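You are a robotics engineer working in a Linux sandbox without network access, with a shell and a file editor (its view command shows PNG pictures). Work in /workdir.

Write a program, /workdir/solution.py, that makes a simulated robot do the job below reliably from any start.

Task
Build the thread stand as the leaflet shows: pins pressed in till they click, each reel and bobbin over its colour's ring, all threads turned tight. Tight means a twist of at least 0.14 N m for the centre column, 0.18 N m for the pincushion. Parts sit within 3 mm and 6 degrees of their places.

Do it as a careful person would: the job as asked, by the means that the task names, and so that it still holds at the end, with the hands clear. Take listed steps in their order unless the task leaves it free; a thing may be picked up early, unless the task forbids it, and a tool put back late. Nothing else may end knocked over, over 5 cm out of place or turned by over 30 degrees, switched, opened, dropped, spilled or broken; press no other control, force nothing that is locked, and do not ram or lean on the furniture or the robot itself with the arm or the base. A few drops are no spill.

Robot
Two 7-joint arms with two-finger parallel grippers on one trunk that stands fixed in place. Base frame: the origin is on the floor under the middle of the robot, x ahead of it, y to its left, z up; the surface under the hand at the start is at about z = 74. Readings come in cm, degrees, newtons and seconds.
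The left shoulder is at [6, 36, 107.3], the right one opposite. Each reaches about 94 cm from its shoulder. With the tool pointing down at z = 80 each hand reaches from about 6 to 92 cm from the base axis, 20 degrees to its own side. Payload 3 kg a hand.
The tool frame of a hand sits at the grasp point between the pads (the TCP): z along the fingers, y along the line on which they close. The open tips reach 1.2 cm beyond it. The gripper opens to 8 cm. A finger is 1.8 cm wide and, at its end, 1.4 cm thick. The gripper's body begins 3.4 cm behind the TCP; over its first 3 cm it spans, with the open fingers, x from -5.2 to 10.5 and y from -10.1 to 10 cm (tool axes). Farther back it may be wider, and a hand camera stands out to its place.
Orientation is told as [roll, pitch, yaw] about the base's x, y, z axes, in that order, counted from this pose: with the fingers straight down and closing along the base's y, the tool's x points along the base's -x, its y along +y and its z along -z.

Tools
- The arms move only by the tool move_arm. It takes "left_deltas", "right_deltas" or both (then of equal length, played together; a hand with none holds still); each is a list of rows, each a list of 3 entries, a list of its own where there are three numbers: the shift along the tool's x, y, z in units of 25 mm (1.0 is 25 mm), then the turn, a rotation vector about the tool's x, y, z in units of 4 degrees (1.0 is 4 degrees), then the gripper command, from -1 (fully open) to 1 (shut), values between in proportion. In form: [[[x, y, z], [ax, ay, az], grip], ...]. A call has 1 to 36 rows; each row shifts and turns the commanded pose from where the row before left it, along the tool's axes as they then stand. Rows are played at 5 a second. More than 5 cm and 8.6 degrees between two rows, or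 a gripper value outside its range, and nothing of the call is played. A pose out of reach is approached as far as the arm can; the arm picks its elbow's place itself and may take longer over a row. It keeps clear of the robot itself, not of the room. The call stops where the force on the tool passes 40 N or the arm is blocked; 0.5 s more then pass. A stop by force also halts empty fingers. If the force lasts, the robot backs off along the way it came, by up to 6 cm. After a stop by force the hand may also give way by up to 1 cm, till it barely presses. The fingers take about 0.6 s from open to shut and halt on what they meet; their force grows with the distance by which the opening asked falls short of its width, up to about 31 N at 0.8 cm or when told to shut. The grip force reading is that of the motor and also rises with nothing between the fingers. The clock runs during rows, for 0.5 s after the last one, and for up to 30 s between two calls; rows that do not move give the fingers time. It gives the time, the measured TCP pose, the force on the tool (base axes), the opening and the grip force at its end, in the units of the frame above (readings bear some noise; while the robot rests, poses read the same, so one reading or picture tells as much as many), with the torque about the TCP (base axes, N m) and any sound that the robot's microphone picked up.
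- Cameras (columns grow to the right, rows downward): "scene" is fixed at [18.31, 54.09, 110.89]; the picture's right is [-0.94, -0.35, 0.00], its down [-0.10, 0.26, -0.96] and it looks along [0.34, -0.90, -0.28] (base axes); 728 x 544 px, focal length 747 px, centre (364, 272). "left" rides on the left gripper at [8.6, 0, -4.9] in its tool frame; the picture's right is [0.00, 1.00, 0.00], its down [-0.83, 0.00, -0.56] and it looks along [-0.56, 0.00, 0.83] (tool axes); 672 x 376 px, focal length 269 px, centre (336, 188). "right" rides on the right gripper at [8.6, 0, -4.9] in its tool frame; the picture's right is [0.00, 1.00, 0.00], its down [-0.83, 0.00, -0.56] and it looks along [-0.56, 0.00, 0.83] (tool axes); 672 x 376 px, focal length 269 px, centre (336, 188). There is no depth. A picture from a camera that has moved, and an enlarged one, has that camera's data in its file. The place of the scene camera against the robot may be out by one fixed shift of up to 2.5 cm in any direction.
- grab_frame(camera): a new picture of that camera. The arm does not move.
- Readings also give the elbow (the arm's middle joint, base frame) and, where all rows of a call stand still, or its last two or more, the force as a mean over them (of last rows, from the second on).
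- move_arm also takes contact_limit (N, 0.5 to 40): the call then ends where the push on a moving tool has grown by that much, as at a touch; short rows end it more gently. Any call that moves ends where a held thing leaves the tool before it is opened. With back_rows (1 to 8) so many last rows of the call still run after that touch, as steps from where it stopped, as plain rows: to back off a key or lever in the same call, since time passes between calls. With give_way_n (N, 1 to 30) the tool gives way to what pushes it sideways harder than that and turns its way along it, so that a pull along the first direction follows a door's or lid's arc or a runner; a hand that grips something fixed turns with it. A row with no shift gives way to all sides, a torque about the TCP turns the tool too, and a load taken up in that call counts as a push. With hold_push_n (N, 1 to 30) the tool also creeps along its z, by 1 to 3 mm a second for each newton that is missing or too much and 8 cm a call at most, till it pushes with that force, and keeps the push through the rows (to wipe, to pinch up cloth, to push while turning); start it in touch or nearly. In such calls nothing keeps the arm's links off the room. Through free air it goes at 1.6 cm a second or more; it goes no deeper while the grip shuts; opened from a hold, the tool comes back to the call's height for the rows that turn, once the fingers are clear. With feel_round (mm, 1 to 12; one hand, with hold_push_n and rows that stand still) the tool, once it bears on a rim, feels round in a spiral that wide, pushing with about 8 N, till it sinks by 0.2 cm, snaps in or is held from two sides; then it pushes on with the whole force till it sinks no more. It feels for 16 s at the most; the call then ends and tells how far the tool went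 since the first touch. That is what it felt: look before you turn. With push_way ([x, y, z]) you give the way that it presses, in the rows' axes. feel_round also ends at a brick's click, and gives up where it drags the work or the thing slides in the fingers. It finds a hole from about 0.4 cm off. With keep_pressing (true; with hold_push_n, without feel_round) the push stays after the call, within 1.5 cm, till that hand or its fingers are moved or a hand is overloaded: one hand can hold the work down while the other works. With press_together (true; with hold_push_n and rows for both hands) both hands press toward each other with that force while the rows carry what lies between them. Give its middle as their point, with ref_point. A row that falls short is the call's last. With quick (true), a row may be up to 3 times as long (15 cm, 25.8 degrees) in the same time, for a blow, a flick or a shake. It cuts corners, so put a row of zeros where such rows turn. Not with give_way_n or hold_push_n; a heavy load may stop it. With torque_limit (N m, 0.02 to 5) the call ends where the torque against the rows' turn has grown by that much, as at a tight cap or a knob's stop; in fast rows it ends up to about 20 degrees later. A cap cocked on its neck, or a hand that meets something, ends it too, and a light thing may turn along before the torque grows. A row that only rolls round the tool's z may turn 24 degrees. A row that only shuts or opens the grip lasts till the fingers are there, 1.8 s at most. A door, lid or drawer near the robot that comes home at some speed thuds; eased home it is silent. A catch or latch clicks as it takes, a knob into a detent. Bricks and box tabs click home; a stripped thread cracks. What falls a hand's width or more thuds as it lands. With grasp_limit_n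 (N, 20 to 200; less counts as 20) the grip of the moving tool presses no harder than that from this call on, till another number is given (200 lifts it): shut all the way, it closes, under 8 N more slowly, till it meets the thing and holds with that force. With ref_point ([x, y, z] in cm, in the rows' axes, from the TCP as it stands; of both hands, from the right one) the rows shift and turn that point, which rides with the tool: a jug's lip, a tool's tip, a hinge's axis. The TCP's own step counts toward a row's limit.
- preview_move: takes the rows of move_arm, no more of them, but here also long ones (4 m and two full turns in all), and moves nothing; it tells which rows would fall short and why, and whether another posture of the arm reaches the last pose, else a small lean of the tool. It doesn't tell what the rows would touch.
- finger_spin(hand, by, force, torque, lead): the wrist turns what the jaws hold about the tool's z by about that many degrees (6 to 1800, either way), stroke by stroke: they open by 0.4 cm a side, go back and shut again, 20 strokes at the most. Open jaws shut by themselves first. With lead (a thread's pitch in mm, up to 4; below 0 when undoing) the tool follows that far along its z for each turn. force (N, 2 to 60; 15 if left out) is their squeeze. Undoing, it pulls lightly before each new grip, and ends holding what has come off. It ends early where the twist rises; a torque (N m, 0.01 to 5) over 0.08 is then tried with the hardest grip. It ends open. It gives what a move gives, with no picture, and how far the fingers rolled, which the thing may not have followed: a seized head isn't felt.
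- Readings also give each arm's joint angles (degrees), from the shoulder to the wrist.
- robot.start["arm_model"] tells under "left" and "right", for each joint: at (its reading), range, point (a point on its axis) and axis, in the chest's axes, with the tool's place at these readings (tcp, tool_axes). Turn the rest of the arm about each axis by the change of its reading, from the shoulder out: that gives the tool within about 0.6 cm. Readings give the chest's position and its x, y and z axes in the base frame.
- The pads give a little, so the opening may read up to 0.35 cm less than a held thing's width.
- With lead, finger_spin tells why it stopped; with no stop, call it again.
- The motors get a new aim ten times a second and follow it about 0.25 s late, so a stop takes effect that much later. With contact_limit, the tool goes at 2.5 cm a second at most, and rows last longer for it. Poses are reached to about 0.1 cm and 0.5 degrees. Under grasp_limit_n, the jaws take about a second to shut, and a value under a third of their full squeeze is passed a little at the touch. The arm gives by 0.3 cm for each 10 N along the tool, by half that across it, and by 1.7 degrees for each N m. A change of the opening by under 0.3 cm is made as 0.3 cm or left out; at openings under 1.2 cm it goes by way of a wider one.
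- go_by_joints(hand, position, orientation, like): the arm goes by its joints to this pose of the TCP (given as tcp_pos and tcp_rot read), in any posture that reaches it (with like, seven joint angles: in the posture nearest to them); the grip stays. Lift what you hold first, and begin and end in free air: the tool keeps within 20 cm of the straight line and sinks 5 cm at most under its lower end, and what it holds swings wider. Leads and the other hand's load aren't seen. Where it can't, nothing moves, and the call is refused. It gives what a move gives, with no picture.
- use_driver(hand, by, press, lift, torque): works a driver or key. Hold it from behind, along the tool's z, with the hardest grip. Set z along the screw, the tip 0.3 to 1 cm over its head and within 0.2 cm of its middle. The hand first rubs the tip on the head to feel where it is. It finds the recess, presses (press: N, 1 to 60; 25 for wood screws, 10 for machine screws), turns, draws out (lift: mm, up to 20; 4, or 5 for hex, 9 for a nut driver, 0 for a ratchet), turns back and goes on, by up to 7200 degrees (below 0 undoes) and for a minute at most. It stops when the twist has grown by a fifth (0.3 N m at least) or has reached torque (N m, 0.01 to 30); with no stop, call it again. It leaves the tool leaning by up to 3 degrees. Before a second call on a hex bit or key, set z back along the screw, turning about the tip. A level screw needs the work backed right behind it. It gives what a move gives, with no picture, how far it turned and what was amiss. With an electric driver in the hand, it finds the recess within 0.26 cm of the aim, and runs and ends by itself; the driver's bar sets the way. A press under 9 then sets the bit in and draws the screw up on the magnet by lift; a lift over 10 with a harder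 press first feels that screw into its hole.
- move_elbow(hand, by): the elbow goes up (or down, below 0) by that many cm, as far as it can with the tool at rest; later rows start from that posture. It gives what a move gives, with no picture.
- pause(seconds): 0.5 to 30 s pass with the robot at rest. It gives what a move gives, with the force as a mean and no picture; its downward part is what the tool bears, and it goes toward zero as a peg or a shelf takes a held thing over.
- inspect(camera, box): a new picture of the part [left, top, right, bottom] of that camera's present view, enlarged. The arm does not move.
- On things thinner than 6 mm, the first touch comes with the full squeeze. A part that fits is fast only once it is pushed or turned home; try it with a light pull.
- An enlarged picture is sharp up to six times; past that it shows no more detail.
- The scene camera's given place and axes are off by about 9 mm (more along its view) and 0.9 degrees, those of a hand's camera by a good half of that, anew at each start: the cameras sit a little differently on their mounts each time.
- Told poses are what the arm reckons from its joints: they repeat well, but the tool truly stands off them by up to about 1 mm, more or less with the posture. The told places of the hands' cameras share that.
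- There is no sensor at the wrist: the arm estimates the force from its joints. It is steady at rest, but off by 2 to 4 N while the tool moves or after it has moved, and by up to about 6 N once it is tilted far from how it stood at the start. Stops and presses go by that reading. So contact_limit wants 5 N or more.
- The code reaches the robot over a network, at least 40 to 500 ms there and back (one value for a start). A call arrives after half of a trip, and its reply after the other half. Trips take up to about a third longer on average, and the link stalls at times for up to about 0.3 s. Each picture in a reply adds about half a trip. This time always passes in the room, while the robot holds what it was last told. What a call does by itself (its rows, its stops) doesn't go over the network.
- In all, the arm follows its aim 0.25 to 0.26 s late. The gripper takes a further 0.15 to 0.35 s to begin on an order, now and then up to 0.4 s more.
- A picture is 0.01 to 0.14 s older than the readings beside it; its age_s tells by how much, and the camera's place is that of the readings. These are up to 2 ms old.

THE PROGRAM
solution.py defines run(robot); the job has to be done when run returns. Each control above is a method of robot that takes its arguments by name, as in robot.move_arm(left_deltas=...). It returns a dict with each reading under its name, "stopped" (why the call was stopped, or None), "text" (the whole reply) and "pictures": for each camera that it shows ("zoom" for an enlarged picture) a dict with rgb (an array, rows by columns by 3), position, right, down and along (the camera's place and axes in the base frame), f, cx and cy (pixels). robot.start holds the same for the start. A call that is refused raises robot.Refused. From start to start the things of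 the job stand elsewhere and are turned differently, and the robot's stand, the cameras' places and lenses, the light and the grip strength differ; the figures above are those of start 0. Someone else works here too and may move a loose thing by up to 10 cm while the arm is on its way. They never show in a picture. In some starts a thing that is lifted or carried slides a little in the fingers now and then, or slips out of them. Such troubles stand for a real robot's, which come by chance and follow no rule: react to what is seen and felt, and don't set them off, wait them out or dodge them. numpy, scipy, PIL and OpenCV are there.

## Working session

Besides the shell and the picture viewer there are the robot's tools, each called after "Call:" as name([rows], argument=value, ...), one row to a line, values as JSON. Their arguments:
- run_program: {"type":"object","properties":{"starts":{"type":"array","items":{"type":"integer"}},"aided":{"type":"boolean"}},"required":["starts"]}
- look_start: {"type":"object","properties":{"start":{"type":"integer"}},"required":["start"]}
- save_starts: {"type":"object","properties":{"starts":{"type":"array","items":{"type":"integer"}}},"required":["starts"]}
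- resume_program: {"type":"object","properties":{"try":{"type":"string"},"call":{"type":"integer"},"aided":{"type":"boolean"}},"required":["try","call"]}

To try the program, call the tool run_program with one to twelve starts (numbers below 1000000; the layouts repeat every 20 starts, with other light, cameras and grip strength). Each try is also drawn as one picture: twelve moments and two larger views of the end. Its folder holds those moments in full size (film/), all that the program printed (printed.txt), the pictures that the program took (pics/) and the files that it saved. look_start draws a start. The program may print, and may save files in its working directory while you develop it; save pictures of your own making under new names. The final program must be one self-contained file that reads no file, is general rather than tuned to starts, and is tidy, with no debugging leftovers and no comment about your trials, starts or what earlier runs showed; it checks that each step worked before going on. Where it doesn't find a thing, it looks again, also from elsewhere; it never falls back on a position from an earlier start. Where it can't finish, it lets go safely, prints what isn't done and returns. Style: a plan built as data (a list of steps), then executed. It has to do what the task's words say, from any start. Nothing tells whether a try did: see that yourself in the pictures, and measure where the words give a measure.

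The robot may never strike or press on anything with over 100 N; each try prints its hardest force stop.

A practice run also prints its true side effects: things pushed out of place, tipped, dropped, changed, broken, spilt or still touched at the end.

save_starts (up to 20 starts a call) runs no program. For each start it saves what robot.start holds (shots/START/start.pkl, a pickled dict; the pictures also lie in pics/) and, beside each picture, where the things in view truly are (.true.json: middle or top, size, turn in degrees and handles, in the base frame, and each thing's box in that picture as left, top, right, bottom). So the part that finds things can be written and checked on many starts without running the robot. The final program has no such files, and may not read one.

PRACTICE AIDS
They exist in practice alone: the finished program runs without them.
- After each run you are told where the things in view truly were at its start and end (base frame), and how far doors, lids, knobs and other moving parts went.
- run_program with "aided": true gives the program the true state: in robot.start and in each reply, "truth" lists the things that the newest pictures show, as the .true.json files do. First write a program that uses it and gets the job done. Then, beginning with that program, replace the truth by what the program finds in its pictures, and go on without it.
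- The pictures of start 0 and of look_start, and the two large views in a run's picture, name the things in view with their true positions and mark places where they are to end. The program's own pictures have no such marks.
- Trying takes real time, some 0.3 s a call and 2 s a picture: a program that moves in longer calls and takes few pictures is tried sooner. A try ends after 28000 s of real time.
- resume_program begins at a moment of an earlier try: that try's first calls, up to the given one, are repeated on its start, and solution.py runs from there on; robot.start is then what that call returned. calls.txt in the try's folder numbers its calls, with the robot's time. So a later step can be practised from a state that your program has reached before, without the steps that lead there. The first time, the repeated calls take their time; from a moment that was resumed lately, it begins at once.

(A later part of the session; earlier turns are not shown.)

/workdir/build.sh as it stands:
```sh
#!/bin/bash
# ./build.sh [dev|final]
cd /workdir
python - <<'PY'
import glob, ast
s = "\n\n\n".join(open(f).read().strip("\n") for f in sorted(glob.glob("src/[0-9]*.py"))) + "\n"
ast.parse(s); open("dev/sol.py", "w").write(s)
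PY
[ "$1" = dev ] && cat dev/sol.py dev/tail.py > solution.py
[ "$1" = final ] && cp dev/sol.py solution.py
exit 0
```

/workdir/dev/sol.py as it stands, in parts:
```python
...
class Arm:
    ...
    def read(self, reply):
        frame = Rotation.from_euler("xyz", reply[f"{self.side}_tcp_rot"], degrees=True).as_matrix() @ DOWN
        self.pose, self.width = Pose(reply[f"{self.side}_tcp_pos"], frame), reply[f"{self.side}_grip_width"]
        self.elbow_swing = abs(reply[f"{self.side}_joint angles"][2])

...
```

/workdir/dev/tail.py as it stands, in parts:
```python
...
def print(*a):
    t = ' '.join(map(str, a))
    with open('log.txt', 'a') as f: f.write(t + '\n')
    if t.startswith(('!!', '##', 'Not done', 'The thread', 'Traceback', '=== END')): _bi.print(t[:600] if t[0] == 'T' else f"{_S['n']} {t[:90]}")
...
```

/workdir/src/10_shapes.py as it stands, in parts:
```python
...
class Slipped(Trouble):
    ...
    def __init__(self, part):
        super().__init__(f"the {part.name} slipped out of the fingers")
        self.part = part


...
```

```bash
cd /workdir && for d in runs/025_* runs/031_* runs/037_* runs/04*; do grep -B1 "^!!.*slipped" $d/log.txt | grep -v "^--" | paste - - | sed -E 's/^ *([0-9]+) t[0-9]+ ([lr]) (move_a[0-9]*)[^[]*(\[[^]]*\]) (\[[^]]*\]).*(w[0-9.]+) J\[[^]]*\](.*)/\1 \2 \3 \4 \5 \6 \7/; s/ \((right|left) hand\): the held thing left the tool//; s/slipped out of the fingers//' | sed "s|^|$(basename $d) |"; done; grep -c "shifted" runs/025_*/log.txt runs/031_*/log.txt runs/037_*/log.txt runs/04*/log.txt | grep -v ":0"
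```

```text
025_start59 171 r move_a18 [38.30 -6.36 85.20] [-0.1 -0.3 90.3] w0.00  stopped in row 9	!! the yellow reel 
025_start60 43 r move_a12 [39.44 -50.27 78.13] [-0.1 -12.0 129.7] w0.00  stopped in row 9	!! the centre column 
025_start60 115 r move_a18 [49.37 -1.46 86.03] [0.1 0.4 99.6] w0.00  stopped in row 5	!! the pin for the yellow ring 
025_start60 208 r move_a18 [38.61 -11.58 85.93] [-0.3 0.0 159.8] w0.00  stopped in row 10	!! the red reel 
031_start66 52 r move_a27 [54.61 -37.82 82.31] [0.1 2.1 114.9] w0.00  stopped in row 12	!! the centre column 
041_start84 161 r move_a23 [49.18 -26.63 88.29] [0.2 -0.1 -9.7] w0.00  stopped in row 10	!! the blue reel 
043_start93 53 r move_a17 [51.37 -42.98 86.05] [0.0 0.0 -0.2] w0.61  stopped in row 4	!! the centre column 
044_start102 68 r move_a34 [49.44 -6.58 85.34] [-0.2 -0.1 110.2] w0.00  stopped in row 4	!! the pin for the green ring 
044_start99 67 r move_a17 [58.76 -7.40 86.33] [0.3 -0.2 0.0] w0.00  stopped in row 4	!! the centre column 
044_start99 194 r move_a29 [44.06 -1.21 82.42] [0.3 -0.2 79.7] w0.00  stopped in row 5	!! the blue reel 
044_start99 353 r move_a27 [55.96 -43.61 88.61] [-0.2 0.2 100.3] w0.00  heard: thud | stopped in row 12	!! the button dish 
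044_start99 373 r move_a26 [55.66 -45.67 88.14] [-0.2 0.0 70.0] w0.00  stopped in row 11	!! the button dish 
runs/037_start70/log.txt:1
runs/040_start73/log.txt:1
runs/040_start74/log.txt:1
runs/040_start77/log.txt:1
runs/041_start85/log.txt:1
runs/043_start93/log.txt:1
```

```bash
cd /workdir && ./build.sh && awk 'length>120' dev/sol.py | wc -l; awk 'length>125' dev/sol.py | wc -l; awk 'length>130 {print FILENAME": "FNR": "length}' src/*.py; python -m pyflakes dev/sol.py 2>&1 | head; python - <<'E'
import ast,re
s=open('/workdir/dev/sol.py').read(); t=ast.parse(s)
names=set()
for n in ast.walk(t):
    if isinstance(n,(ast.FunctionDef,ast.ClassDef)): names.add(n.name)
    if isinstance(n,ast.Name) and isinstance(n.ctx,ast.Store): names.add(n.id)
    if isinstance(n,ast.Attribute) and isinstance(n.ctx,ast.Store): names.add(n.attr)
    if isinstance(n,ast.arg): names.add(n.arg)
    if isinstance(n,ast.alias): names.add(n.asname or n.name)
print([n for n in sorted(names) if len(re.findall(r'\b'+n+r'\b',s))<2])
E
grep -n "#" dev/sol.py | cut -c1-170
```

```text
60
27
src/20_vision.py: 139: 132
src/30_arm.py: 113: 132
src/30_arm.py: 222: 131
src/40_bench.py: 105: 132
src/50_planner.py: 174: 135
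src/50_planner.py: 178: 134
src/50_planner.py: 218: 131
src/50_planner.py: 225: 133
src/60_job.py: 19: 131
src/60_job.py: 21: 131
src/60_job.py: 41: 131
src/60_job.py: 495: 133
python3.13: No module named pyflakes
['__len__', '__matmul__']
36:# ---------------------------------------------------------------- geometry
154:# ---------------------------------------------------------------- shapes
156:# What a camera sees of a shape: points on its edges, and spots on faces of a known colour.
312:# Places on the base and on the pin rack, in their own frames, whose origins lie on the table.
352:# The next job on the bench begins beyond the rack's left end: flat things first, then tall ones.
376:# ---------------------------------------------------------------- pictures
378:# Colour: middle and half width of its hues, and the range of its saturation.
384:# How well a pose matches the pictures, in its edges and in its colours, and how much of it they show.
385:# Edges count in full only where ENOUGH of them are shown.
509:        sums[:2, standing(poses)] = 0  # Upright steel mirrors the table, so its colour tells nothing.
511:        sums[:2, poses.axis[:, 2] < -0.95] = 0  # On its head, it has its cloth in the shade.
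513:        sums[0] = 0.5 * (sums[0] + sums[1])  # Its varnish may mirror a lamp.
678:# ---------------------------------------------------------------- the arms
684:# The hand in the tool's axes, as ranges of x, |y| and z. A finger's y counts from its pad.
691:SAG = 1.3  # Room that is left under a load, in case it slides down in the fingers.
693:THREAD_PITCH = 1.25  # mm
820:        joints[..., 5] += 30 * upright(tools)  # An upright hand passes the straight wrist without a flip.
970:# ---------------------------------------------------------------- the bench
1002:        slim = (shape.skin - balance) * [1, 0.5, 1]  # It may lie touching its neighbours.
1217:# ---------------------------------------------------------------- choosing grips
1219:# Where the TCP goes on a part's axis when it stands, where it may go when it lies, how far above and
1220:# how far beside the axis, the opening that clears the part, and the range of widths that tell it is
1221:# held. The endwise grip is one whose jaws close along the axis of the lying part.
1225:# Where a part is to go: its pose there, how far above that it meets its pin or hole, the gaps that it
1226:# may drop, the most that the hand may slant against it, how far past the mouth it is surely in, and
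1227:# the lean at which it may be let go, to rock into that pose by itself.
1234:HOVER, LIFT = 4.0, 2.3  # How high over a grip, and over the mouth of a goal, the hand stops to look.
1235:PLANNED, IN_HAND = (0.2, 0), (0.1, -2)  # The least room and ease; a little less will do once the part is held.
1461:# ---------------------------------------------------------------- the job
1463:# A part, how it is gripped, its seat on the base (place and height), the height at which it meets
1464:# its pin, stud or hole, how it is finished there, and for a thread the torque in N m.
1487:# The gaps, the steepest slant and the bite of the goal, for each way of finishing.
1489:# Looks over the bench before anything is known, as TCP place, yaw and tilt.
1492:# Closer looks, as a place on the table seen from the rack, distance and tilt.
1494:# Looks for a thing that has left its place, as distance, yaw and tilt; each group adds to those before it.
1498:# The stand is looked over after these steps: before the dish hides a part of it, and at the end.
1500:# Steps aside, along and across the hand, with which a part that stops at the mouth feels for its way in.
1502:ATTEMPTS, REPEATS = 24, 8  # How often a step is tried, and how often it may fail in the same way.
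1522:    # ------------------------------------------------------------ looking
1655:    # ------------------------------------------------------------ handling
1828:    # ------------------------------------------------------------ finishing
1878:    # ------------------------------------------------------------ the steps
```

```bash
cd /workdir && awk 'length>120 {print substr(FILENAME,5,2)":"FNR":"$0}' src/*.py
```

```text
10:191:        self.tipping_angle = np.degrees(np.arctan2(self.corners[self.corners[:, 1] == 0, 0].max(), self.skin[:, 2].mean()))
10:257:                self.known[code] = self.marks_from(self.middle + offset, max(0.2, 0.18 * np.sqrt(self.radius * self.size)))
10:289:                           (1.54, 3.9, 0), (1.6, 3.9, 0), (1.6, 4.2, 0), (1.36, 4.2, 1), (0.87, 4.2, 0), (0.43, 4.2, 0)],
10:295:                           (0.98, 1.1, 0), (1.05, 1.1, 0), (1.05, 1.18, 0), (0.9, 1.18, 1), (0.57, 1.18, 0), (0.41, 1.18, 0)],
10:322:    strokes = [loop((*place, DECK), radius, count) for place in RINGS.values() for radius, count in ((2.15, 41), (1.19, 23))]
10:353:NEXT_JOB = Solid(np.vstack([box_skin(((-18, 6), (17.5, 28), (0, 2.6)), 1.5), box_skin(((-18, 8), (28, 45), (0, 16)), 1.5),
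20:71:            self.cache[colour] = np.float16(ramp(np.abs(wrapped(hue - middle)), width + 6, width) * ramp(value, 0.03, 0.08)
20:72:                                            * ramp(saturation, low - 0.12, low) * ramp(saturation, high + 0.12, high)).ravel()
20:122:                index, seen = picture.cells(np.float32(picture.centre) + picture.focal * flat, local[..., 2], thing.name)
20:139:    return Match(sums[2] / np.maximum(sums[3], min(ENOUGH * len(pictures) ** 0.7, 2)), (sums[0] + 0.05) / (sums[1] + 0.05), sums[3])
20:212:    """The thing at the best pose of all the batches, refined, with its merit; the poses lie about that coarseness apart."""
20:277:        return np.concatenate([trial] + [(picture.project(centres)[0] - pixels).ravel() for picture, pixels in sightings])
30:11:        ((-5.6, 0), (-1.8, 1.8), (-8.4, -4.2)), ((7.1, 11.4), (-1.6, 1.6), (-8.1, -4.4)), ((0, 9), (-1.2, 1.2), (-13, -6)),
30:24:    skin = np.vstack([lattice(*(spread(low + 0.15, high - 0.15, 0.4) for low, high in box)) for box in finger_boxes(opening)])
30:60:            gaps = np.maximum(np.maximum(np.maximum(x0 - x, x - x1), np.maximum(y0 - y, y - y1)), np.maximum(z0 - z, z - z1))
30:113:        if reply["stopped"] or control not in ("move_arm", "pause") or "hold_push_n" in arguments or distance > 0.25 or angle > 1.2:
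30:207:        """A way on which the wrist goes round the shoulder, so that the joints stay between their values at its ends."""
30:222:        first, second = (Pose(pose.origin - HAND_LENGTH * pose.axis * LEVEL, hand_frame(yaw_of(pose), 0)) for pose in (start, end))
30:235:                        and all(hand_room(level, width, cloud, self.load).min() > 0.9 for width in {opening, self.opening})):
30:272:            reply = self.call("finger_spin", hand=self.side, by=float(np.copysign(720, degrees)), force=20, torque=torque,
30:290:        return Picture(dict(shot, position=self.pose.at(self.lens)), self.mount, self.balance, fingers_at(self.pose, self.width))
40:18:        self.heights = cv2.morphologyEx(self.heights, cv2.MORPH_CLOSE, np.ones([int(0.8 / cell) // 2 * 2 + 3] * 2, np.uint8))
40:19:        self.within = length(lattice(*[np.arange(self.count) - self.count // 2] * 2)).reshape(self.count, -1) * cell <= reach
40:22:        """For each cell, the height at which these points, given from their origin, come to rest when let down there."""
40:24:        cells, first = np.unique(np.round(points[:, :2] / self.cell).astype(int) + self.margin, axis=0, return_index=True)
40:31:        """The poses in which the shape rests on that floor or lower; of a row of frames, those in which it tips no further."""
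40:40:        places = np.column_stack([self.corner + self.cell * np.column_stack([row, column]), heights[frame, row, column]])
40:57:        return 3 * merit(judge(one, pictures)) + judge(Thing(one.name, STUD, one.pose @ Pose((0, 0, 8.8))), pictures).edges
40:105:        twin.things, twin.riders, twin.fixed, twin.work_area = dict(self.things), dict(self.riders), set(self.fixed), self.work_area
40:138:        return [thing.pose.raised(spread(top, thing.shape.height, 0.3)) for thing, top in stacks if top < thing.shape.height]
40:174:        return flat if angle_between(flat.pose.axis, part.pose.axis) < 7 and length(flat.centre - part.centre) < 0.3 else part
40:203:        turns = [thing.pose.turned(turn("z", angle), thing.centre) for angle in ((-6, -3, 0, 3, 6) if turning else (0,))]
40:213:        matches = [(thing.name, judge(thing, [picture])) for thing in movable if length(thing.centre - picture.eye) < 32]
50:39:    """The ways to hold the part: how awkward, the hand's slant to its axis, the tool poses, and its pose in the tool."""
50:74:    for yaw, tilt, tips in product(bearing(way) + np.arange(0, 360, 90), (0, 25, -25, 45), (TABLE + 0.3, TABLE + DECK + 0.3)):
50:111:        costs = [self.costs(tools.raised(gap), grip.opening, cloud, rise - gap, target, margins) + 2 * gap for gap in goal.gaps]
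50:124:        picks = [hold._replace(costs=hold.costs + idle + self.costs(hold.tools, hold.grip.opening, cloud, HOVER, part.centre))
50:156:        """Goals at which the part can wait: stood up, rocked upright if it is squat, or lying. A pin stands only in a hole."""
50:158:        rockers = [goal._replace(lean=0.65 * part.shape.tipping_angle) for goal in uprights if part.shape.tipping_angle > 25]
50:164:        """The transfer to the best stop on the way, or None; onward tells the cost of going on with the part from there."""
50:174:            return min((cost_of(self.transfer(there, grip, end, again)) + direct(end.pose) for end in islice(ends, 3)), default=np.inf)
50:178:                rest = direct(stop.pose) if standing(stop.pose) else 2 + min(direct(stop.pose), by_standing_up(part.posed(stop.pose)))
50:200:            if heights[1:].max() > part.centre[2] + 0.1 or outside > max(inside, 4) or not (starts := list(pushers(part, way))):
50:218:            return self.relay(neighbour, self.grips[neighbour.name], lambda there: max(0, 18 - length(there.centre - part.centre)))
50:223:        yield from (make_room(neighbour) for neighbour in neighbours if len(self.picks(part, grip, neighbour.name)) > choices)
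50:225:        yield from (make_room(neighbour) for neighbour in neighbours if length(neighbour.centre - part.centre) < part.shape.size + 7)
60:10:REEL_GRIP = Grip(3.8, (3.2, 2.1), (0, 0.6), (0,), 4.4, (2.6, 3.5), Grip(None, (2.1,), (0.3, 1.3), (0,), 5.4, (3.7, 4.5)))
60:11:BOBBIN_GRIP = Grip(1.5, (1.2, 0.6), (0, 0.6), (0,), 3.3, (1.6, 2.4), Grip(None, (0.6,), (0.4, 1.1), (0,), 2.3, (0.7, 1.4)))
60:19:    *[Step(f"pin for the {colour} ring", PIN, PIN_GRIP, place, DECK - PIN_FOOT, DECK, "click") for colour, place in RINGS.items()],
60:20:    *[Step(f"{colour} reel", reel_shape(colour), REEL_GRIP, place, 2.5, PIN_TIP, "rest") for colour, place in RINGS.items()],
60:21:    *[Step(f"{colour} bobbin", bobbin_shape(colour), BOBBIN_GRIP, place, 6.7, PIN_TIP, "rest") for colour, place in RINGS.items()],
60:41:HOPS = np.array(sorted(lattice(spread(-0.8, 0.8, 0.05), spread(-0.5, 0.5, 0.05), [0]), key=lambda hop: length(hop * [0.65, 1, 0])))
60:167:        """Looks round a place where the hand met something, and forgets the things that are no longer where they were."""
60:294:        """Lowers the load till it touches something or is that gap above its goal; tells whether it is past the mouth."""
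60:313:        """Gets the load onto its pin or into its hole, by sight and then by feel; gives the goal as it was last seen."""
60:371:        return Goal(self.bench["base"].pose @ Pose((*step.place, step.height)), step.entry - step.height, *FINISHES[step.finish])
60:377:        return merit(judge(seen, pictures)) > (LIKELY if step.shape is PIN else SURE) and length(seen.centre - part.centre) < 0.3
60:390:        """Leaves the part on its seat; one that sticks on the way is pushed on if it is still straight in the fingers."""
60:469:        if not standing(part.pose) or length(offset * LEVEL) > 0.4 or offset[2] > (0.3 if step.finish == "rest" else goal.lead):
60:495:        pictures = self.looks_round(bench["base"].centre + 5 * UP, REVIEW_LOOKS, np.vstack([bench[step.part].skin for step in done]))
```

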